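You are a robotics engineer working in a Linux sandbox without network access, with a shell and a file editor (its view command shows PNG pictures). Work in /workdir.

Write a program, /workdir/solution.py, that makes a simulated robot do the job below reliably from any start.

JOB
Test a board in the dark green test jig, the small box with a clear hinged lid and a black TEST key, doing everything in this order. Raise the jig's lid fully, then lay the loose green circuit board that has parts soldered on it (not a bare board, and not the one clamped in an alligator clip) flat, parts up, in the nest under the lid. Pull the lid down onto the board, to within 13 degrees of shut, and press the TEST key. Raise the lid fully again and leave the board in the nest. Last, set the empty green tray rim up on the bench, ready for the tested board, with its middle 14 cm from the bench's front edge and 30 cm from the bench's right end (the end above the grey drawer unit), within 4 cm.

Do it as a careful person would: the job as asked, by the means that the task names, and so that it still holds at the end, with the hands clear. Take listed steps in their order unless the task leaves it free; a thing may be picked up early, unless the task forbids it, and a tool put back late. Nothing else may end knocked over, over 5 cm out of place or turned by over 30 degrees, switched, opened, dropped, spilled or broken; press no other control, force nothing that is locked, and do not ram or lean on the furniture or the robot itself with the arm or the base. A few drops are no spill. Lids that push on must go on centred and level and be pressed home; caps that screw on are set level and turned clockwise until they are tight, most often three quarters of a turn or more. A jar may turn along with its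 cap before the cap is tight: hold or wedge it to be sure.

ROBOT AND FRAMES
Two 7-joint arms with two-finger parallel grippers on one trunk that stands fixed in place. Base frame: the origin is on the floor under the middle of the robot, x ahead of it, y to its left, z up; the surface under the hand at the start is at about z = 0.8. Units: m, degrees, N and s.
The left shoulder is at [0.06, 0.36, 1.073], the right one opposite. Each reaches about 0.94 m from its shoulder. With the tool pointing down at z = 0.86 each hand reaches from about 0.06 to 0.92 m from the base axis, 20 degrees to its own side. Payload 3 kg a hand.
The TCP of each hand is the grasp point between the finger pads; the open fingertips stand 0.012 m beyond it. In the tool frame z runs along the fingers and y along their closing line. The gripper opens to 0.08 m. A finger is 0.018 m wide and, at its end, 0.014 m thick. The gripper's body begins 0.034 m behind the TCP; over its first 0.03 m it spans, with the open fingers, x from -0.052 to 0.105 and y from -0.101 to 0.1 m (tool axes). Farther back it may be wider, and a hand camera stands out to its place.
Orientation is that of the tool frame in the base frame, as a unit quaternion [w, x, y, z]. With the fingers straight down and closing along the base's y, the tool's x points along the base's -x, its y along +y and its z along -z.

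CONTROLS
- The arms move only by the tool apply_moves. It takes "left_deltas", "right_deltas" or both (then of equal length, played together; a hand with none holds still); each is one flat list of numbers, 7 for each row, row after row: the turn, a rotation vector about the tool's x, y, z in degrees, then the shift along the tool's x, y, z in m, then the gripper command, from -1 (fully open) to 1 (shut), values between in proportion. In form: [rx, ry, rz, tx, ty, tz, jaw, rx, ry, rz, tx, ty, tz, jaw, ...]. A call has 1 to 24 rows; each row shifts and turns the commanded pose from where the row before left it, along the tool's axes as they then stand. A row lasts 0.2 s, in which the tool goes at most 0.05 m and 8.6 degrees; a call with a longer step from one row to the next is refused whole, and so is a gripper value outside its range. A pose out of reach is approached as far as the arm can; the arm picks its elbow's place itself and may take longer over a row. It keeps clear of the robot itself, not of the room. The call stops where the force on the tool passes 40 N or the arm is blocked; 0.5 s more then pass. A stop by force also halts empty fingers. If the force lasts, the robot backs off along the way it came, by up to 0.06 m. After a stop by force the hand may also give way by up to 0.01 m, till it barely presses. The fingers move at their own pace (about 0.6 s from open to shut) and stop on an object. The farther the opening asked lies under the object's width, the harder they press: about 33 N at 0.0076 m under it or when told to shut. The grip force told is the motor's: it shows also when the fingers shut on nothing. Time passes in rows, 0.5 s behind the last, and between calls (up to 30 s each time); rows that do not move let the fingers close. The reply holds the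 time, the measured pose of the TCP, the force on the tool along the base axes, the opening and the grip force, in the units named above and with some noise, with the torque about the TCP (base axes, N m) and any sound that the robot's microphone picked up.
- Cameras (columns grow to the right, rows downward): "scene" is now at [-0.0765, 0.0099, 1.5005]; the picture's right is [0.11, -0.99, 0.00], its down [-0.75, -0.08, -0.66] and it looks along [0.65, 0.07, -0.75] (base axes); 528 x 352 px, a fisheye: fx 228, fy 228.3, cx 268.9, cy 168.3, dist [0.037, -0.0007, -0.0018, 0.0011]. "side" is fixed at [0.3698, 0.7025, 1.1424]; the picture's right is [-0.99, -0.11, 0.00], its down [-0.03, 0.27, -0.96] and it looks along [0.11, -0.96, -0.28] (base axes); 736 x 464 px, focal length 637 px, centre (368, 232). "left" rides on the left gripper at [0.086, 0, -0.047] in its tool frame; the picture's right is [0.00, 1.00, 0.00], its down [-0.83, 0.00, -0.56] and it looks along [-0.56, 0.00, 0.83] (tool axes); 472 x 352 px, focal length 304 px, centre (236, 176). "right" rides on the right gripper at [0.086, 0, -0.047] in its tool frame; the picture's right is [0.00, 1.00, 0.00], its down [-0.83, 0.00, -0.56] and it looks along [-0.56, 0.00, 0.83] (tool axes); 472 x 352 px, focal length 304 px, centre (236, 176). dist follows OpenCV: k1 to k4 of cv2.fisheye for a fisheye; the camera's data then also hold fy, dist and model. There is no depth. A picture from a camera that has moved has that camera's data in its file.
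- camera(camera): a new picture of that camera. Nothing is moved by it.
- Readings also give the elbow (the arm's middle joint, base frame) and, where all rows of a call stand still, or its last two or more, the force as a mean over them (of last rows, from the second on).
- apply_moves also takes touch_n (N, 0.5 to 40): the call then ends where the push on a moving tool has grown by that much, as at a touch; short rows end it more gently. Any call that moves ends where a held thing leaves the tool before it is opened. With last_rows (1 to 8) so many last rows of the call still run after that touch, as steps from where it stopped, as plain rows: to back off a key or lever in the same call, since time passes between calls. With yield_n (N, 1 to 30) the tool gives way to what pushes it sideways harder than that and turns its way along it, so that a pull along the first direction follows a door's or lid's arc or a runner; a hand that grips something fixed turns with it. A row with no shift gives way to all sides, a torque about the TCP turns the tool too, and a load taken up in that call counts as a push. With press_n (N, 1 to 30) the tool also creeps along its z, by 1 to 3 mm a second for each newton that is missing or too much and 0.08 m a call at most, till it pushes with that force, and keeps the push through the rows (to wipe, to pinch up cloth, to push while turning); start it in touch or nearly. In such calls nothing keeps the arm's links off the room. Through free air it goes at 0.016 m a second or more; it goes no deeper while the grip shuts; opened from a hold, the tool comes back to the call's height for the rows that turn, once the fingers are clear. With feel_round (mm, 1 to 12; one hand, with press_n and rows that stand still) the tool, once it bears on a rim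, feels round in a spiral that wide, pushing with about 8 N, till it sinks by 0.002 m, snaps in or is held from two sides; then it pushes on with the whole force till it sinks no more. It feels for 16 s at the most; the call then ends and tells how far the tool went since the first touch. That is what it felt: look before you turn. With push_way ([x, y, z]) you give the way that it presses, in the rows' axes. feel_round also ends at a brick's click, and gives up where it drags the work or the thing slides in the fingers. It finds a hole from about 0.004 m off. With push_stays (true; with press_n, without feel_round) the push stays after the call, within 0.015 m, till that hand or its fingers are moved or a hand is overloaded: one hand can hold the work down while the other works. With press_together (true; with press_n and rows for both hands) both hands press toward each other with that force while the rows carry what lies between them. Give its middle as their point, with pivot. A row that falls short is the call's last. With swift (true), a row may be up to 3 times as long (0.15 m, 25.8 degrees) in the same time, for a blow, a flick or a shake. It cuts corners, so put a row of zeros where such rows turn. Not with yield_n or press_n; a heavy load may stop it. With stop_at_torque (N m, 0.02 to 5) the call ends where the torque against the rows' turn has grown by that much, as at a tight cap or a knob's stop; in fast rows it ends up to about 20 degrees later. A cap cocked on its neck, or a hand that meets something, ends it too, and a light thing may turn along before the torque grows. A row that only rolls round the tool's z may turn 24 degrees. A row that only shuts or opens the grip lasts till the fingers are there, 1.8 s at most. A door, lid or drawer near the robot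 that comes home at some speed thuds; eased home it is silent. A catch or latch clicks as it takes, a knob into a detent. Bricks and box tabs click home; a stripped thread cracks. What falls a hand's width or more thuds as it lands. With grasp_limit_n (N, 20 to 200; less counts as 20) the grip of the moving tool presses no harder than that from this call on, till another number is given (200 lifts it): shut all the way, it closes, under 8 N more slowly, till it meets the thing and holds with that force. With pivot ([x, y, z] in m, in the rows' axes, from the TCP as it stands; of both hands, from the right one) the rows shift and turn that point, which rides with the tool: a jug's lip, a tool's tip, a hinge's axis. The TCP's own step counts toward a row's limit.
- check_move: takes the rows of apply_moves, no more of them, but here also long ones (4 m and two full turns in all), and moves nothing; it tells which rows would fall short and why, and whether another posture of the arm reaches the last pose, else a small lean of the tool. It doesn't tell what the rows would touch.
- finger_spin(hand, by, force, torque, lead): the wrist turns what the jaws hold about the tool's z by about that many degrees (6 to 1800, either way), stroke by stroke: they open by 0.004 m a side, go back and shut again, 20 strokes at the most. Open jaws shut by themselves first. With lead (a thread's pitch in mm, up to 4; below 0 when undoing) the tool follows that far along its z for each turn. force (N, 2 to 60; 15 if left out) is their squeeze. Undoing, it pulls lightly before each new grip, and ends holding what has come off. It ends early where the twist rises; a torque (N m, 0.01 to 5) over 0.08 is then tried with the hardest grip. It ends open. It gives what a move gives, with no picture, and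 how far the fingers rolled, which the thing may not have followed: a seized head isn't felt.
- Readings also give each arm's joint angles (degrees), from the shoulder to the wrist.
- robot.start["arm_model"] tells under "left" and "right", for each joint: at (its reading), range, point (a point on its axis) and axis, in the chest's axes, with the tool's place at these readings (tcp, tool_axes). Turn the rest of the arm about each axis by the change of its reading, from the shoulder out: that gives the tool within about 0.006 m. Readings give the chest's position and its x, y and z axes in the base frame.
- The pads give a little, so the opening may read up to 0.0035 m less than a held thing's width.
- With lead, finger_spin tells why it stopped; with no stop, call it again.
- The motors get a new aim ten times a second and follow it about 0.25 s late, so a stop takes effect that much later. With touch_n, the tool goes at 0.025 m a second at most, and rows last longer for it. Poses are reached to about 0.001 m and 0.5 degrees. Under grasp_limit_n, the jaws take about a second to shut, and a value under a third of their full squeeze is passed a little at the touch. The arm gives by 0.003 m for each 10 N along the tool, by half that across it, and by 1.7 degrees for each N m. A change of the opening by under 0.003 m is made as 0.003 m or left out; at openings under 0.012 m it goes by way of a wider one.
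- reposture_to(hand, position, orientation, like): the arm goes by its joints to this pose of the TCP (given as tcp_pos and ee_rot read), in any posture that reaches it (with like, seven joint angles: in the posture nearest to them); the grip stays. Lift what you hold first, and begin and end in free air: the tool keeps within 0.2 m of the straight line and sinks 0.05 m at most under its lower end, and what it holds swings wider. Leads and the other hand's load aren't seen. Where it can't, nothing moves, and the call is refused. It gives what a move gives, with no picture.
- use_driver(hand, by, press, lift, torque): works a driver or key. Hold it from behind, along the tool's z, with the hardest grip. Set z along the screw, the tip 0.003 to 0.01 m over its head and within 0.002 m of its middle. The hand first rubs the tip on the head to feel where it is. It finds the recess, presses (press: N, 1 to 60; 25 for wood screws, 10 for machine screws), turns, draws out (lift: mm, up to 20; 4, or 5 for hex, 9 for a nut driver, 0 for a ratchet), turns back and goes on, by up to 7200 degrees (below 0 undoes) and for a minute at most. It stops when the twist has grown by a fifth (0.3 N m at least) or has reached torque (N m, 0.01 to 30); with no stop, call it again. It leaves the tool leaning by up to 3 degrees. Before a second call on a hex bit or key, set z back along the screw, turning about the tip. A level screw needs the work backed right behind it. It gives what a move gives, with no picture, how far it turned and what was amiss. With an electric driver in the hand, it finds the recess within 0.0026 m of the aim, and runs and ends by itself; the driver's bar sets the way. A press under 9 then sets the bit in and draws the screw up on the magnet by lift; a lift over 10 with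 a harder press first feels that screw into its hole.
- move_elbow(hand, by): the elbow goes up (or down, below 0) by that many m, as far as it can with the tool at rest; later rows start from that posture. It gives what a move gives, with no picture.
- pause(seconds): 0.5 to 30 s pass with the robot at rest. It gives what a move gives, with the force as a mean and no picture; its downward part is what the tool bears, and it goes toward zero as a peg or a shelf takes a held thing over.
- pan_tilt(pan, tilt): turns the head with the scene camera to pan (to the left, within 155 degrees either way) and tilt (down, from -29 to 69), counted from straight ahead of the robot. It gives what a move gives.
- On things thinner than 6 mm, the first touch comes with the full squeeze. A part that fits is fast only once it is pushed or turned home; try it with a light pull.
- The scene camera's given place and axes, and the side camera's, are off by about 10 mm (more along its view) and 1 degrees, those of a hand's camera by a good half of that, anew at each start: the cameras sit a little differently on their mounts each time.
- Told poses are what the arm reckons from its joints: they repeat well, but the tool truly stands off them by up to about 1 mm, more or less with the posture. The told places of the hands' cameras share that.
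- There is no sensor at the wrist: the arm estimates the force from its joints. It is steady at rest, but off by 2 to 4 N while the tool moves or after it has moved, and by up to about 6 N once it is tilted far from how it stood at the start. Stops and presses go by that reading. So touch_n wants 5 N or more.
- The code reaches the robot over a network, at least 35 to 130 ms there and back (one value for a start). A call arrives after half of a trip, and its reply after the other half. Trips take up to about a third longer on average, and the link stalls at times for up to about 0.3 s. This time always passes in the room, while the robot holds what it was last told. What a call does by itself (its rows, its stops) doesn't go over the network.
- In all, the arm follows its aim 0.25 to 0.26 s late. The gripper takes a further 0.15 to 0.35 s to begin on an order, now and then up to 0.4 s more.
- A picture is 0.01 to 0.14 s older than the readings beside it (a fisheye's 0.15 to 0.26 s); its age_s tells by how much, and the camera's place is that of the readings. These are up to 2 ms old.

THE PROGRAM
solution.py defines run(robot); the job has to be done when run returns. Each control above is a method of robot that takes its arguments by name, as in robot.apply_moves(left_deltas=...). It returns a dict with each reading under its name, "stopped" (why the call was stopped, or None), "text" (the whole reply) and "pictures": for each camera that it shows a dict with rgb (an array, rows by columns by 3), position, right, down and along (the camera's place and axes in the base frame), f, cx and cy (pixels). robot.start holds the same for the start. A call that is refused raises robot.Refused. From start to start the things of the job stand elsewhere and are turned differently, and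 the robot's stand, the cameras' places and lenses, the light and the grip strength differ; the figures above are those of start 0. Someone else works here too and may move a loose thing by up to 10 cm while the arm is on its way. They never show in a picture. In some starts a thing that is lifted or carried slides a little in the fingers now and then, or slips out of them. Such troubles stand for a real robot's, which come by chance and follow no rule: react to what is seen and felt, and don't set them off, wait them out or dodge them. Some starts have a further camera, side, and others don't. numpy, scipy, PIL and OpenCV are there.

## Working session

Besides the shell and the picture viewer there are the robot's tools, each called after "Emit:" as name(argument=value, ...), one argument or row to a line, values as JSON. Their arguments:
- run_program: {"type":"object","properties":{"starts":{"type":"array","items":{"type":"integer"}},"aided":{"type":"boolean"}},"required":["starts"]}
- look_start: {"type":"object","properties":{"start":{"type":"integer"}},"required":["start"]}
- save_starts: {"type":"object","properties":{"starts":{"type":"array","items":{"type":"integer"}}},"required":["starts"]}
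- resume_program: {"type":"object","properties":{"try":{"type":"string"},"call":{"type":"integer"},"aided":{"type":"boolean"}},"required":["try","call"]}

Start 0 reads:
clock: 0.0
left_tcp_pos: [0.6166, 0.1037, 1.1297]
left_ee_rot: [0.0, -0.001, 1.0, 0.0]
left_ft_force: [0.0, 0.0, 0.0]
left_torque: [0.0, 0.0, 0.0]
left_opening: 0.08
left_finger_force: 0.0
left_joint angles: [20.2, 9.6, 4.9, 97.6, -0.8, 72.9, 25.4]
left_elbow: [0.183, 0.3068, 1.3711]
right_tcp_pos: [0.5162, -0.2966, 1.1067]
right_ee_rot: [-0.001, -0.001, 1.0, 0.0]
right_ft_force: [0.0, 0.0, 0.0]
right_torque: [0.0, 0.0, 0.0]
right_opening: 0.08
right_finger_force: 0.1
right_joint angles: [3.8, -16.5, 3.8, 131.2, 1.1, 65.4, 6.9]
right_elbow: [0.0489, -0.3549, 1.399]
chest position: [-0.0001, 0.0001, 1.073]
chest axes: [[1.0, 0.0, 0.0], [0.0, 1.0, 0.0], [0.0, 0.0, 1.0]]
head pan, tilt: [6.5, 48.8]
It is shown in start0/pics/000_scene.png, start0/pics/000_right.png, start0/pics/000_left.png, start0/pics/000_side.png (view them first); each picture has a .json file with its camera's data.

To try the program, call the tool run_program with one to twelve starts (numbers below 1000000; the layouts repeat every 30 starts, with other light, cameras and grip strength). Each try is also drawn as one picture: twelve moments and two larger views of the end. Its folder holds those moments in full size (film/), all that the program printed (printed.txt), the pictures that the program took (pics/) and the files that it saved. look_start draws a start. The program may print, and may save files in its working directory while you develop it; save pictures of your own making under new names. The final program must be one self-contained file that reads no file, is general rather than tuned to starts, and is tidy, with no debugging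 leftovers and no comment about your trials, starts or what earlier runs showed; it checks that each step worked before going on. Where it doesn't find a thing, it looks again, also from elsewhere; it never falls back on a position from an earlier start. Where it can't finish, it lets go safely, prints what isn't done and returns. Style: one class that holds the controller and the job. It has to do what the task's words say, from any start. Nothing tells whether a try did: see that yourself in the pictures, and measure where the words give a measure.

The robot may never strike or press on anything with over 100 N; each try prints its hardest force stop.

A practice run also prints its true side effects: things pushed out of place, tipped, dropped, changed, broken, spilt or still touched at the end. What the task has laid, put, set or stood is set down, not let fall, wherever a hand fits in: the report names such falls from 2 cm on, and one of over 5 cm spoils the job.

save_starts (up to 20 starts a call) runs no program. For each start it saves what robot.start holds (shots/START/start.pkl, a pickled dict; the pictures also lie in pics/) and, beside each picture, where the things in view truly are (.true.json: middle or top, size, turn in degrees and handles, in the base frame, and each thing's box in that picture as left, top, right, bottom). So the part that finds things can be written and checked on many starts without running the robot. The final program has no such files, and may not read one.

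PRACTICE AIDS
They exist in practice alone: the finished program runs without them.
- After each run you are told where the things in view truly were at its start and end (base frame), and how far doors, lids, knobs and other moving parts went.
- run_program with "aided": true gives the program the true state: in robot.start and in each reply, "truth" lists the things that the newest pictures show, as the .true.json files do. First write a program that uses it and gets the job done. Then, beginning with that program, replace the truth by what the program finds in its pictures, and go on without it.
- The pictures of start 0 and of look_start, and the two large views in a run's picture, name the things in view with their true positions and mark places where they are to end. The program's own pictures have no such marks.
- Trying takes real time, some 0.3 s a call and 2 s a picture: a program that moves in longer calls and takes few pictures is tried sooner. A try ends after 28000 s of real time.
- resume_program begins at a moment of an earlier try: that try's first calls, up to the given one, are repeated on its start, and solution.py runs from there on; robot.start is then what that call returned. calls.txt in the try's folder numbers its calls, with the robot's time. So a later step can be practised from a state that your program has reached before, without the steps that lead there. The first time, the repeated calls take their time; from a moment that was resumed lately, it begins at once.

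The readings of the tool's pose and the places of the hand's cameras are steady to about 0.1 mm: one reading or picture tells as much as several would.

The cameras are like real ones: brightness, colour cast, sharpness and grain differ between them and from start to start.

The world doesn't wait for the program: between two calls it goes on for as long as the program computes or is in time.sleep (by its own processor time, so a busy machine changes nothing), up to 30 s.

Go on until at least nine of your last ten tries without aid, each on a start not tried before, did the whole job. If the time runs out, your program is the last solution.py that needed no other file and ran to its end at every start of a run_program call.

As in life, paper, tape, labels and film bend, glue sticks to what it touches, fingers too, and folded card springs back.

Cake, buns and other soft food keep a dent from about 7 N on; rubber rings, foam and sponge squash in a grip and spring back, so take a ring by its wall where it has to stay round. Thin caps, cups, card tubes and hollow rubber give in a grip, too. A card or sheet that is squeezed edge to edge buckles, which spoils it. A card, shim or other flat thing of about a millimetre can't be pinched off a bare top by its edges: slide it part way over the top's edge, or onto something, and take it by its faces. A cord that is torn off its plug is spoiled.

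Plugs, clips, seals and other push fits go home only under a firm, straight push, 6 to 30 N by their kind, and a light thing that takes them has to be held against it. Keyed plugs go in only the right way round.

```bash
cd /workdir; ls -laR . | head -60; nproc; free -g; python3 -c "import numpy, scipy, cv2, PIL; print(numpy.__version__, scipy.__version__, cv2.__version__, PIL.__version__)"; python3 --version; pip list 2>/dev/null
```

```text
.:
total 16
drwxr-xr-x  4 agent agent 4096 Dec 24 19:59 .
drwxr-xr-x 22 root  root  4096 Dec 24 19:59 ..
drwxr-xr-x  2 agent agent 4096 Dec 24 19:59 pics
drwxr-xr-x  3 agent agent 4096 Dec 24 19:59 start0

./pics:
total 8
drwxr-xr-x 2 agent agent 4096 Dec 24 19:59 .
drwxr-xr-x 4 agent agent 4096 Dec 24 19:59 ..

./start0:
total 12
drwxr-xr-x 3 agent agent 4096 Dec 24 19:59 .
drwxr-xr-x 4 agent agent 4096 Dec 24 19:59 ..
drwxr-xr-x 2 agent agent 4096 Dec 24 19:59 pics

./start0/pics:
total 1248
drwxr-xr-x 2 agent agent   4096 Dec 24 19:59 .
drwxr-xr-x 3 agent agent   4096 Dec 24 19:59 ..
-rw-r--r-- 1 agent agent    191 Jan  1  1970 000_left.json
-rw-r--r-- 1 agent agent 261070 Jan  1  1970 000_left.png
-rw-r--r-- 1 agent agent    197 Jan  1  1970 000_right.json
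-rw-r--r-- 1 agent agent 249031 Jan  1  1970 000_right.png
-rw-r--r-- 1 agent agent    275 Jan  1  1970 000_scene.json
-rw-r--r-- 1 agent agent 250036 Jan  1  1970 000_scene.png
-rw-r--r-- 1 agent agent    197 Jan  1  1970 000_side.json
-rw-r--r-- 1 agent agent 486428 Jan  1  1970 000_side.png
2
               total        used        free      shared  buff/cache   available
Mem:               3           0           3           0           0           3
Swap:              0           0           0
2.3.5 1.16.1 4.12.0 12.3.0
Python 3.13.15
```

View /workdir/start0/pics/000_scene.png

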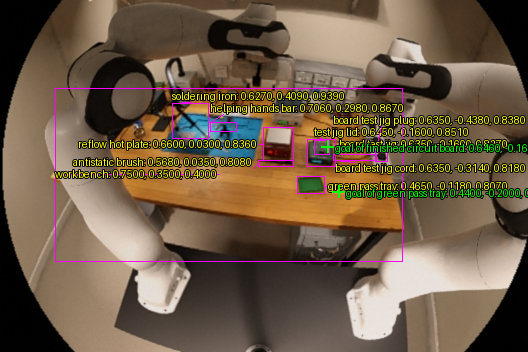

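View /workdir/start0/pics/000_right.png

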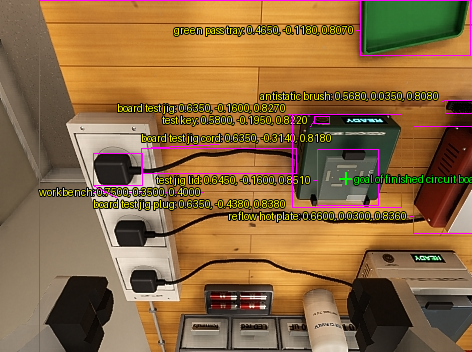

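View /workdir/start0/pics/000_left.png

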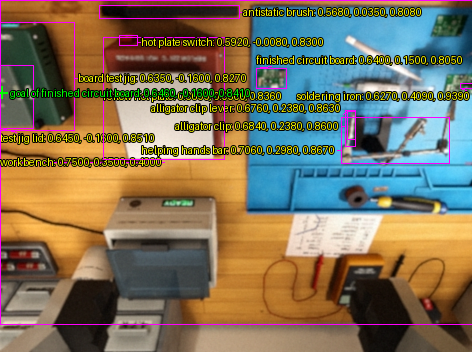

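View /workdir/start0/pics/000_side.png

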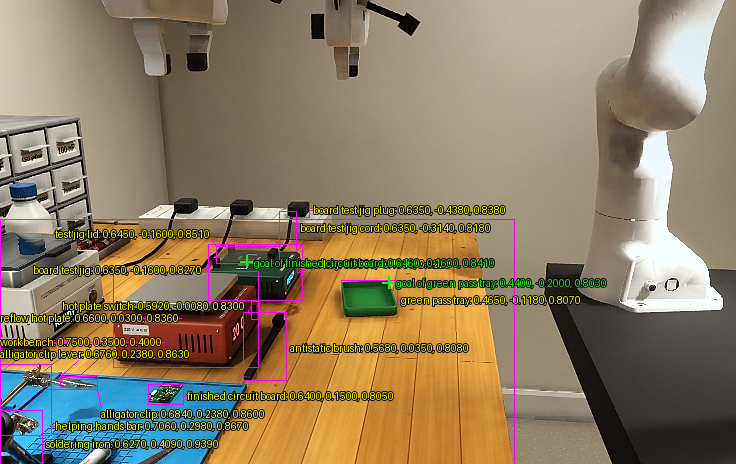

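Emit:
save_starts(
  starts=[0,1,2,3,4,5,6,7,8,9,10,11,12,13,14,15,16,17,18,19],
)

```text
shots/0: start.pkl, pics/000_scene.true.json, pics/000_right.true.json, pics/000_left.true.json, pics/000_side.true.json
shots/1: start.pkl, pics/000_scene.true.json, pics/000_right.true.json, pics/000_left.true.json, pics/000_side.true.json
shots/2: start.pkl, pics/000_scene.true.json, pics/000_right.true.json, pics/000_left.true.json, pics/000_side.true.json
shots/3: start.pkl, pics/000_scene.true.json, pics/000_right.true.json, pics/000_left.true.json, pics/000_side.true.json
shots/4: start.pkl, pics/000_scene.true.json, pics/000_right.true.json, pics/000_left.true.json, pics/000_side.true.json
shots/5: start.pkl, pics/000_scene.true.json, pics/000_right.true.json, pics/000_left.true.json, pics/000_side.true.json
shots/6: start.pkl, pics/000_scene.true.json, pics/000_right.true.json, pics/000_left.true.json, pics/000_side.true.json
shots/7: start.pkl, pics/000_scene.true.json, pics/000_right.true.json, pics/000_left.true.json, pics/000_side.true.json
shots/8: start.pkl, pics/000_scene.true.json, pics/000_right.true.json, pics/000_left.true.json, pics/000_side.true.json
shots/9: start.pkl, pics/000_scene.true.json, pics/000_right.true.json, pics/000_left.true.json, pics/000_side.true.json
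shots/10: start.pkl, pics/000_scene.true.json, pics/000_right.true.json, pics/000_left.true.json, pics/000_side.true.json
shots/11: start.pkl, pics/000_scene.true.json, pics/000_right.true.json, pics/000_left.true.json, pics/000_side.true.json
shots/12: start.pkl, pics/000_scene.true.json, pics/000_right.true.json, pics/000_left.true.json, pics/000_side.true.json
shots/13: start.pkl, pics/000_scene.true.json, pics/000_right.true.json, pics/000_left.true.json, pics/000_side.true.json
shots/14: start.pkl, pics/000_scene.true.json, pics/000_right.true.json, pics/000_left.true.json, pics/000_side.true.json
shots/15: start.pkl, pics/000_scene.true.json, pics/000_right.true.json, pics/000_left.true.json, pics/000_side.true.json
shots/16: start.pkl, pics/000_scene.true.json, pics/000_right.true.json, pics/000_left.true.json, pics/000_side.true.json
shots/17: start.pkl, pics/000_scene.true.json, pics/000_right.true.json, pics/000_left.true.json, pics/000_side.true.json
shots/18: start.pkl, pics/000_scene.true.json, pics/000_right.true.json, pics/000_left.true.json, pics/000_side.true.json
shots/19: start.pkl, pics/000_scene.true.json, pics/000_right.true.json, pics/000_left.true.json, pics/000_side.true.json
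```

```bash
cd /workdir; cat start0/pics/*.json; ls -R shots | head -40
```

```text
{"position": [0.5314, 0.1039, 1.1774], "right": [-0.0006, 1.0, -0.0003], "down": [0.8272, 0.0007, 0.562], "along": [0.562, 0.0, -0.8272], "f": 304.5, "cx": 236.0, "cy": 176.0, "age_s": 0.038}{"position": [0.4298, -0.2958, 1.153], "right": [-0.0002, 1.0, -0.0007], "down": [0.8276, 0.0005, 0.5614], "along": [0.5614, -0.0004, -0.8276], "f": 304.5, "cx": 236.0, "cy": 176.0, "age_s": 0.052}{"position": [-0.0765, 0.0099, 1.5005], "right": [0.1129, -0.9936, 0.0], "down": [-0.7474, -0.0849, -0.6589], "along": [0.6547, 0.0744, -0.7522], "f": 228.0, "cx": 268.9, "cy": 168.3, "fy": 228.3, "dist": [0.037, -0.0007, -0.0018, 0.0011], "model": "fisheye", "age_s": 0.211}{"position": [0.3698, 0.7025, 1.1424], "right": [-0.9938, -0.1113, 0.0], "down": [-0.0308, 0.2747, -0.961], "along": [0.107, -0.9551, -0.2764], "f": 637.4, "cx": 368.0, "cy": 232.0, "age_s": 0.035}shots:
0
1
10
11
12
13
14
15
16
17
18
19
2
3
4
5
6
7
8
9

shots/0:
pics
start.pkl

shots/0/pics:
000_left.json
000_left.png
000_left.true.json
000_right.json
000_right.png
000_right.true.json
000_scene.json
000_scene.png
000_scene.true.json
000_side.json
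000_side.png
000_side.true.json
```

Emit:
save_starts(
  starts=[20,21,22,23,24,25,26,27,28,29],
)

```text
shots/20: start.pkl, pics/000_scene.true.json, pics/000_right.true.json, pics/000_left.true.json, pics/000_side.true.json
shots/21: start.pkl, pics/000_scene.true.json, pics/000_right.true.json, pics/000_left.true.json, pics/000_side.true.json
shots/22: start.pkl, pics/000_scene.true.json, pics/000_right.true.json, pics/000_left.true.json, pics/000_side.true.json
shots/23: start.pkl, pics/000_scene.true.json, pics/000_right.true.json, pics/000_left.true.json, pics/000_side.true.json
shots/24: start.pkl, pics/000_scene.true.json, pics/000_right.true.json, pics/000_left.true.json, pics/000_side.true.json
shots/25: start.pkl, pics/000_scene.true.json, pics/000_right.true.json, pics/000_left.true.json, pics/000_side.true.json
shots/26: start.pkl, pics/000_scene.true.json, pics/000_right.true.json, pics/000_left.true.json, pics/000_side.true.json
shots/27: start.pkl, pics/000_scene.true.json, pics/000_right.true.json, pics/000_left.true.json, pics/000_side.true.json
shots/28: start.pkl, pics/000_scene.true.json, pics/000_right.true.json, pics/000_left.true.json, pics/000_side.true.json
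shots/29: start.pkl, pics/000_scene.true.json, pics/000_right.true.json, pics/000_left.true.json, pics/000_side.true.json
```

```bash
cd /workdir; for c in scene right left side; do echo $c; cat shots/0/pics/000_$c.true.json; echo; done; python3 -c "
import pickle
s=pickle.load(open('shots/0/start.pkl','rb'))
for k,v in s.items():
    if k=='pictures':
        for c,p in v.items(): print(c,{a:(b if a!='rgb' else b.shape) for a,b in p.items()})
    else: print(k,':',v)
"
```

```text
scene
{"time_s": 0.0, "things": [{"name": "test jig lid", "centre": [0.645, -0.16, 0.851], "handles": [[0.608, -0.16, 0.854]], "moves": "turns", "axis": [0.0, 1.0, 0.0], "pivot": [0.682, -0.16, 0.851], "now": -0.0, "shut_open": [0.0, 100.0], "box": [314, 140, 329, 154]}, {"name": "finished circuit board", "centre": [0.64, 0.15, 0.805], "size": [0.035, 0.023, 0.004], "yaw": -90.0, "tilt": 0, "foot_top_z": [0.803, 0.807]}, {"name": "test jig nest", "top": [0.646, -0.16, 0.841], "size": [0.037, 0.025], "yaw": -90.0}, {"name": "test key", "centre": [0.58, -0.195, 0.822], "handles": [[0.578, -0.195, 0.822]], "moves": "slides", "axis": [1.0, 0.0, 0.0], "now": -0.0, "shut_open": [0.0, 0.002]}, {"name": "green pass tray", "centre": [0.465, -0.118, 0.807], "size": [0.1, 0.07, 0.014], "yaw": -78.0, "tilt": 0, "foot_top_z": [0.8, 0.814], "box": [297, 176, 324, 193]}, {"name": "workbench", "centre": [0.75, 0.35, 0.4], "size": [1.7, 0.9, 0.8], "yaw": -90.0, "tilt": 0, "foot_top_z": [0.0, 0.8], "box": [55, 88, 402, 261]}, {"name": "alligator clip lever", "centre": [0.676, 0.238, 0.863], "handles": [[0.688, 0.238, 0.867]], "moves": "turns", "axis": [0.0, 1.0, 0.0], "pivot": [0.678, 0.238, 0.862], "now": -0.1, "shut_open": [0.0, 22.0]}, {"name": "reflow hot plate", "centre": [0.66, 0.03, 0.836], "size": [0.12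, 0.13, 0.072], "yaw": -90.0, "tilt": 0, "foot_top_z": [0.8, 0.872], "box": [263, 127, 293, 160]}, {"name": "alligator clip", "centre": [0.684, 0.238, 0.86], "moves": "turns", "axis": [1.0, 0.0, 0.06], "pivot": [0.706, 0.238, 0.863], "now": 0.0, "shut_open": [0.0, 90.0]}, {"name": "board test jig cord", "centre": [0.635, -0.314, 0.818], "corners": [[0.635, -0.411, 0.85], [0.635, -0.215, 0.82], [0.635, -0.215, 0.82], [0.635, -0.411, 0.85]], "top_z": 0.851, "box": [333, 154, 376, 160]}, {"name": "hot plate switch", "centre": [0.592, -0.008, 0.83], "handles": [[0.589, -0.008, 0.83]], "moves": "turns", "axis": [0.0, 1.0, 0.0], "pivot": [0.595, -0.008, 0.83], "now": -12.0, "shut_open": [-12.0, 12.0]}, {"name": "board test jig plug", "centre": [0.635, -0.438, 0.838], "size": [0.036, 0.054, 0.043], "yaw": -180.0, "tilt": 0, "foot_top_z": [0.817, 0.86], "box": [375, 152, 387, 161]}, {"name": "board test jig", "centre": [0.635, -0.16, 0.827], "size": [0.11, 0.11, 0.054], "yaw": -90.0, "tilt": 0, "foot_top_z": [0.8, 0.854], "box": [307, 139, 335, 166]}, {"name": "helping hands bar", "centre": [0.706, 0.298, 0.867], "handles": [[0.715, 0.275, 0.865]], "moves": "turns", "axis": [0.0, 0.0, 1.0], "pivot": [0.712, 0.3, 0.865], "now": 0.0, "shut_open": [0.0, 35.0], "box": [210, 122, 236, 131]}, {"name": "antistatic brush", "centre": [0.568, 0.035, 0.808], "size": [0.15, 0.012, 0.016], "yaw": -90.0, "tilt": 0, "foot_top_z": [0.8, 0.816], "box": [258, 160, 293, 166]}, {"name": "soldering iron", "centre": [0.627, 0.409, 0.939], "size": [0.024, 0.024, 0.208], "yaw": 4.0, "tilt": 34, "foot_top_z": [0.847, 1.032], "box": [172, 103, 208, 138]}]}
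right
{"time_s": 0.0, "things": [{"name": "test jig lid", "centre": [0.645, -0.16, 0.851], "handles": [[0.608, -0.16, 0.854]], "moves": "turns", "axis": [0.0, 1.0, 0.0], "pivot": [0.682, -0.16, 0.851], "now": -0.0, "shut_open": [0.0, 100.0], "box": [317, 149, 378, 205]}, {"name": "finished circuit board", "centre": [0.64, 0.15, 0.805], "size": [0.035, 0.023, 0.004], "yaw": -90.0, "tilt": 0, "foot_top_z": [0.803, 0.807]}, {"name": "test jig nest", "top": [0.646, -0.16, 0.841], "size": [0.037, 0.025], "yaw": -90.0}, {"name": "test key", "centre": [0.58, -0.195, 0.822], "handles": [[0.578, -0.195, 0.822]], "moves": "slides", "axis": [1.0, 0.0, 0.0], "now": -0.0, "shut_open": [0.0, 0.002], "box": [314, 116, 329, 123]}, {"name": "green pass tray", "centre": [0.465, -0.118, 0.807], "size": [0.1, 0.07, 0.014], "yaw": -78.0, "tilt": 0, "foot_top_z": [0.8, 0.814], "box": [360, 0, 470, 55]}, {"name": "workbench", "centre": [0.75, 0.35, 0.4], "size": [1.7, 0.9, 0.8], "yaw": -90.0, "tilt": 0, "foot_top_z": [0.0, 0.8], "box": [39, 0, 472, 352]}, {"name": "alligator clip lever", "centre": [0.676, 0.238, 0.863], "handles": [[0.688, 0.238, 0.867]], "moves": "turns", "axis": [0.0, 1.0, 0.0], "pivot": [0.678, 0.238, 0.862], "now": -0.1, "shut_open": [0.0, 22.0]}, {"name": "reflow hot plate", "centre": [0.66, 0.03, 0.836], "size": [0.12, 0.13, 0.072], "yaw": -90.0, "tilt": 0, "foot_top_z": [0.8, 0.872], "box": [413, 126, 472, 233]}, {"name": "alligator clip", "centre": [0.684, 0.238, 0.86], "moves": "turns", "axis": [1.0, 0.0, 0.06], "pivot": [0.706, 0.238, 0.863], "now": 0.0, "shut_open": [0.0, 90.0]}, {"name": "board test jig cord", "centre": [0.635, -0.314, 0.818], "corners": [[0.635, -0.411, 0.85], [0.635, -0.215, 0.82], [0.635, -0.215, 0.82], [0.635, -0.411, 0.85]], "top_z": 0.851, "box":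 [141, 148, 296, 173]}, {"name": "hot plate switch", "centre": [0.592, -0.008, 0.83], "handles": [[0.589, -0.008, 0.83]], "moves": "turns", "axis": [0.0, 1.0, 0.0], "pivot": [0.595, -0.008, 0.83], "now": -12.0, "shut_open": [-12.0, 12.0]}, {"name": "board test jig plug", "centre": [0.635, -0.438, 0.838], "size": [0.036, 0.054, 0.043], "yaw": -180.0, "tilt": 0, "foot_top_z": [0.817, 0.86], "box": [93, 153, 142, 185]}, {"name": "board test jig", "centre": [0.635, -0.16, 0.827], "size": [0.11, 0.11, 0.054], "yaw": -90.0, "tilt": 0, "foot_top_z": [0.8, 0.854], "box": [292, 114, 401, 207]}, {"name": "helping hands bar", "centre": [0.706, 0.298, 0.867], "handles": [[0.715, 0.275, 0.865]], "moves": "turns", "axis": [0.0, 0.0, 1.0], "pivot": [0.712, 0.3, 0.865], "now": 0.0, "shut_open": [0.0, 35.0]}, {"name": "antistatic brush", "centre": [0.568, 0.035, 0.808], "size": [0.15, 0.012, 0.016], "yaw": -90.0, "tilt": 0, "foot_top_z": [0.8, 0.816], "box": [445, 100, 472, 113]}, {"name": "soldering iron", "centre": [0.627, 0.409, 0.939], "size": [0.024, 0.024, 0.208], "yaw": 4.0, "tilt": 34, "foot_top_z": [0.847, 1.032]}]}
left
{"time_s": 0.0, "things": [{"name": "test jig lid", "centre": [0.645, -0.16, 0.851], "handles": [[0.608, -0.16, 0.854]], "moves": "turns", "axis": [0.0, 1.0, 0.0], "pivot": [0.682, -0.16, 0.851], "now": -0.0, "shut_open": [0.0, 100.0], "box": [0, 65, 33, 128]}, {"name": "finished circuit board", "centre": [0.64, 0.15, 0.805], "size": [0.035, 0.023, 0.004], "yaw": -90.0, "tilt": 0, "foot_top_z": [0.803, 0.807], "box": [256, 68, 286, 88]}, {"name": "test jig nest", "top": [0.646, -0.16, 0.841], "size": [0.037, 0.025], "yaw": -90.0}, {"name": "test key", "centre": [0.58, -0.195, 0.822], "handles": [[0.578, -0.195, 0.822]], "moves": "slides", "axis": [1.0, 0.0, 0.0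], "now": -0.0, "shut_open": [0.0, 0.002]}, {"name": "green pass tray", "centre": [0.465, -0.118, 0.807], "size": [0.1, 0.07, 0.014], "yaw": -78.0, "tilt": 0, "foot_top_z": [0.8, 0.814]}, {"name": "workbench", "centre": [0.75, 0.35, 0.4], "size": [1.7, 0.9, 0.8], "yaw": -90.0, "tilt": 0, "foot_top_z": [0.0, 0.8], "box": [0, 0, 472, 324]}, {"name": "alligator clip lever", "centre": [0.676, 0.238, 0.863], "handles": [[0.688, 0.238, 0.867]], "moves": "turns", "axis": [0.0, 1.0, 0.0], "pivot": [0.678, 0.238, 0.862], "now": -0.1, "shut_open": [0.0, 22.0], "box": [347, 111, 355, 139]}, {"name": "reflow hot plate", "centre": [0.66, 0.03, 0.836], "size": [0.12, 0.13, 0.072], "yaw": -90.0, "tilt": 0, "foot_top_z": [0.8, 0.872], "box": [103, 37, 224, 159]}, {"name": "alligator clip", "centre": [0.684, 0.238, 0.86], "moves": "turns", "axis": [1.0, 0.0, 0.06], "pivot": [0.706, 0.238, 0.863], "now": 0.0, "shut_open": [0.0, 90.0], "box": [345, 110, 355, 146]}, {"name": "board test jig cord", "centre": [0.635, -0.314, 0.818], "corners": [[0.635, -0.411, 0.85], [0.635, -0.215, 0.82], [0.635, -0.215, 0.82], [0.635, -0.411, 0.85]], "top_z": 0.851}, {"name": "hot plate switch", "centre": [0.592, -0.008, 0.83], "handles": [[0.589, -0.008, 0.83]], "moves": "turns", "axis": [0.0, 1.0, 0.0], "pivot": [0.595, -0.008, 0.83], "now": -12.0, "shut_open": [-12.0, 12.0], "box": [119, 35, 137, 45]}, {"name": "board test jig plug", "centre": [0.635, -0.438, 0.838], "size": [0.036, 0.054, 0.043], "yaw": -180.0, "tilt": 0, "foot_top_z": [0.817, 0.86]}, {"name": "board test jig", "centre": [0.635, -0.16, 0.827], "size": [0.11, 0.11, 0.054], "yaw": -90.0, "tilt": 0, "foot_top_z": [0.8, 0.854], "box": [0, 22, 74, 130]}, {"name": "helping hands bar", "centre": [0.706, 0.298, 0.867], "handles": [[0.715, 0.275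, 0.865]], "moves": "turns", "axis": [0.0, 0.0, 1.0], "pivot": [0.712, 0.3, 0.865], "now": 0.0, "shut_open": [0.0, 35.0], "box": [341, 117, 449, 163]}, {"name": "antistatic brush", "centre": [0.568, 0.035, 0.808], "size": [0.15, 0.012, 0.016], "yaw": -90.0, "tilt": 0, "foot_top_z": [0.8, 0.816], "box": [99, 5, 239, 18]}, {"name": "soldering iron", "centre": [0.627, 0.409, 0.939], "size": [0.024, 0.024, 0.208], "yaw": 4.0, "tilt": 34, "foot_top_z": [0.847, 1.032], "box": [460, 83, 472, 88]}]}
side
{"time_s": 0.0, "things": [{"name": "test jig lid", "centre": [0.645, -0.16, 0.851], "handles": [[0.608, -0.16, 0.854]], "moves": "turns", "axis": [0.0, 1.0, 0.0], "pivot": [0.682, -0.16, 0.851], "now": -0.0, "shut_open": [0.0, 100.0], "box": [216, 246, 279, 263]}, {"name": "finished circuit board", "centre": [0.64, 0.15, 0.805], "size": [0.035, 0.023, 0.004], "yaw": -90.0, "tilt": 0, "foot_top_z": [0.803, 0.807], "box": [148, 384, 183, 404]}, {"name": "test jig nest", "top": [0.646, -0.16, 0.841], "size": [0.037, 0.025], "yaw": -90.0}, {"name": "test key", "centre": [0.58, -0.195, 0.822], "handles": [[0.578, -0.195, 0.822]], "moves": "slides", "axis": [1.0, 0.0, 0.0], "now": -0.0, "shut_open": [0.0, 0.002], "box": [297, 261, 301, 272]}, {"name": "green pass tray", "centre": [0.465, -0.118, 0.807], "size": [0.1, 0.07, 0.014], "yaw": -78.0, "tilt": 0, "foot_top_z": [0.8, 0.814], "box": [341, 280, 397, 317]}, {"name": "workbench", "centre": [0.75, 0.35, 0.4], "size": [1.7, 0.9, 0.8], "yaw": -90.0, "tilt": 0, "foot_top_z": [0.0, 0.8], "box": [0, 219, 514, 464]}, {"name": "alligator clip lever", "centre": [0.676, 0.238, 0.863], "handles": [[0.688, 0.238, 0.867]], "moves": "turns", "axis": [0.0, 1.0, 0.0], "pivot": [0.678, 0.238, 0.862], "now": -0.1, "shut_open": [0.0, 22.0], "box":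 [60, 376, 97, 387]}, {"name": "reflow hot plate", "centre": [0.66, 0.03, 0.836], "size": [0.12, 0.13, 0.072], "yaw": -90.0, "tilt": 0, "foot_top_z": [0.8, 0.872], "box": [113, 271, 258, 367]}, {"name": "alligator clip", "centre": [0.684, 0.238, 0.86], "moves": "turns", "axis": [1.0, 0.0, 0.06], "pivot": [0.706, 0.238, 0.863], "now": 0.0, "shut_open": [0.0, 90.0], "box": [47, 379, 97, 389]}, {"name": "board test jig cord", "centre": [0.635, -0.314, 0.818], "corners": [[0.635, -0.411, 0.85], [0.635, -0.215, 0.82], [0.635, -0.215, 0.82], [0.635, -0.411, 0.85]], "top_z": 0.851, "box": [279, 211, 296, 251]}, {"name": "hot plate switch", "centre": [0.592, -0.008, 0.83], "handles": [[0.589, -0.008, 0.83]], "moves": "turns", "axis": [0.0, 1.0, 0.0], "pivot": [0.595, -0.008, 0.83], "now": -12.0, "shut_open": [-12.0, 12.0], "box": [251, 301, 259, 319]}, {"name": "board test jig plug", "centre": [0.635, -0.438, 0.838], "size": [0.036, 0.054, 0.043], "yaw": -180.0, "tilt": 0, "foot_top_z": [0.817, 0.86], "box": [287, 201, 309, 217]}, {"name": "board test jig", "centre": [0.635, -0.16, 0.827], "size": [0.11, 0.11, 0.054], "yaw": -90.0, "tilt": 0, "foot_top_z": [0.8, 0.854], "box": [208, 244, 302, 300]}, {"name": "helping hands bar", "centre": [0.706, 0.298, 0.867], "handles": [[0.715, 0.275, 0.865]], "moves": "turns", "axis": [0.0, 0.0, 1.0], "pivot": [0.712, 0.3, 0.865], "now": 0.0, "shut_open": [0.0, 35.0], "box": [0, 364, 51, 435]}, {"name": "antistatic brush", "centre": [0.568, 0.035, 0.808], "size": [0.15, 0.012, 0.016], "yaw": -90.0, "tilt": 0, "foot_top_z": [0.8, 0.816], "box": [243, 312, 286, 380]}, {"name": "soldering iron", "centre": [0.627, 0.409, 0.939], "size": [0.024, 0.024, 0.208], "yaw": 4.0, "tilt": 34, "foot_top_z": [0.847, 1.032], "box": [0, 410, 42, 464]}]}
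stopped : None
text : clock: 0.0
left_tcp_pos: [0.6166, 0.1037, 1.1297]
left_ee_rot: [0.0, -0.001, 1.0, 0.0]
left_ft_force: [0.0, 0.0, 0.0]
left_torque: [0.0, 0.0, 0.0]
left_opening: 0.08
left_finger_force: 0.0
left_joint angles: [20.2, 9.6, 4.9, 97.6, -0.8, 72.9, 25.4]
left_elbow: [0.183, 0.3068, 1.3711]
right_tcp_pos: [0.5162, -0.2966, 1.1067]
right_ee_rot: [-0.001, -0.001, 1.0, 0.0]
right_ft_force: [0.0, 0.0, 0.0]
right_torque: [0.0, 0.0, 0.0]
right_opening: 0.08
right_finger_force: 0.1
right_joint angles: [3.8, -16.5, 3.8, 131.2, 1.1, 65.4, 6.9]
right_elbow: [0.0489, -0.3549, 1.399]
chest position: [-0.0001, 0.0001, 1.073]
chest axes: [[1.0, 0.0, 0.0], [0.0, 1.0, 0.0], [0.0, 0.0, 1.0]]
head pan, tilt: [6.5, 48.8]
clock : 0.0
left_tcp_pos : [0.6166, 0.1037, 1.1297]
left_ee_rot : [0.0, -0.001, 1.0, 0.0]
left_ft_force : [0.0, 0.0, 0.0]
left_torque : [0.0, 0.0, 0.0]
left_opening : 0.08
left_finger_force : 0.0
left_joint angles : [20.2, 9.6, 4.9, 97.6, -0.8, 72.9, 25.4]
left_elbow : [0.183, 0.3068, 1.3711]
right_tcp_pos : [0.5162, -0.2966, 1.1067]
right_ee_rot : [-0.001, -0.001, 1.0, 0.0]
right_ft_force : [0.0, 0.0, 0.0]
right_torque : [0.0, 0.0, 0.0]
right_opening : 0.08
right_finger_force : 0.1
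right_joint angles : [3.8, -16.5, 3.8, 131.2, 1.1, 65.4, 6.9]
right_elbow : [0.0489, -0.3549, 1.399]
chest position : [-0.0001, 0.0001, 1.073]
chest axes : [[1.0, 0.0, 0.0], [0.0, 1.0, 0.0], [0.0, 0.0, 1.0]]
head pan, tilt : [6.5, 48.8]
scene {'position': array([-0.0765,  0.0099,  1.5005]), 'right': array([ 0.1129, -0.9936,  0.    ]), 'down': array([-0.7474, -0.0849, -0.6589]), 'along': array([ 0.6547,  0.0744, -0.7522]), 'f': 228.0, 'cx': 268.9, 'cy': 168.3, 'fy': 228.3, 'dist': array([ 0.037 , -0.0007, -0.0018,  0.0011]), 'model': 'fisheye', 'age_s': 0.211, 'rgb': (352, 528, 3)}
right {'position': array([ 0.4298, -0.2958,  1.153 ]), 'right': array([-2.e-04,  1.e+00, -7.e-04]), 'down': array([8.276e-01, 5.000e-04, 5.614e-01]), 'along': array([ 5.614e-01, -4.000e-04, -8.276e-01]), 'f': 304.5, 'cx': 236.0, 'cy': 176.0, 'age_s': 0.052, 'rgb': (352, 472, 3)}
left {'position': array([0.5314, 0.1039, 1.1774]), 'right': array([-6.e-04,  1.e+00, -3.e-04]), 'down': array([8.272e-01, 7.000e-04, 5.620e-01]), 'along': array([ 0.562 ,  0.    , -0.8272]), 'f': 304.5, 'cx': 236.0, 'cy': 176.0, 'age_s': 0.038, 'rgb': (352, 472, 3)}
side {'position': array([0.3698, 0.7025, 1.1424]), 'right': array([-0.9938, -0.1113,  0.    ]), 'down': array([-0.0308,  0.2747, -0.961 ]), 'along': array([ 0.107 , -0.9551, -0.2764]), 'f': 637.4, 'cx': 368.0, 'cy': 232.0, 'age_s': 0.035, 'rgb': (464, 736, 3)}
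arm_model : {'left': {'at': [20.19, 9.57, 4.92, 97.59, -0.81, 72.87, 25.35], 'range': [[-164.0, 164.0], [-99.0, 99.0], [-164.0, 164.0], [6.0, 174.0], [-164.0, 164.0], [-33.0, 179.0], [-209.0, 119.0]], 'point': [[0.06, 0.36, 0.0], [0.06, 0.36, 0.0], [0.1093, 0.3419, 0.3116], [0.1829, 0.3072, 0.2979], [0.5372, 0.1412, 0.2637], [0.5372, 0.1412, 0.2637], [0.6168, 0.1035, 0.1567]], 'axis': [[0.0, 0.0, -1.0], [0.3452, 0.9385, 0.0], [-0.1561, 0.0574, -0.9861], [0.4232, 0.9059, -0.0142], [-0.8641, 0.4083, 0.2944], [0.427, 0.9042, -0.0008], [0.0003, 0.0007, 1.0]], 'slides': [False, False, False, False, False, False, False], 'tcp': [0.6167, 0.1035, 0.0567], 'tool_axes': [[-1.0, -0.0013, 0.0003], [-0.0013, 1.0, -0.0007], [-0.0003, -0.0007, -1.0]]}, 'right': {'at': [3.79, -16.51, 3.81, 131.18, 1.15, 65.37, 6.91], 'range': [[-164.0, 164.0], [-99.0, 99.0], [-164.0, 164.0], [6.0, 174.0], [-164.0, 164.0], [-33.0, 179.0], [-209.0, 119.0]], 'point': [[0.06, -0.36, 0.0], [0.06, -0.36, 0.0], [-0.0296, -0.3659, 0.303], [0.0488, -0.3552, 0.3264], [0.4291, -0.3071, 0.2409], [0.4291, -0.3071, 0.2409], [0.5163, -0.2965, 0.1338]], 'axis': [[0.0, 0.0, 1.0], [-0.0662, 0.9978, 0.0], [-0.2835, -0.0188, 0.9588], [-0.1297, 0.9914, -0.0189], [0.9019, 0.11, -0.4178], [-0.1214, 0.9926, -0.0007], [-0.001, -0.0009, -1.0]], 'slides': [False, False, False, False, False, False, False], 'tcp': [0.5162, -0.2966, 0.0338], 'tool_axes': [[-1.0, -0.0011, 0.001], [-0.0011, 1.0, -0.0009], [-0.001, -0.0009, -1.0]]}}
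```

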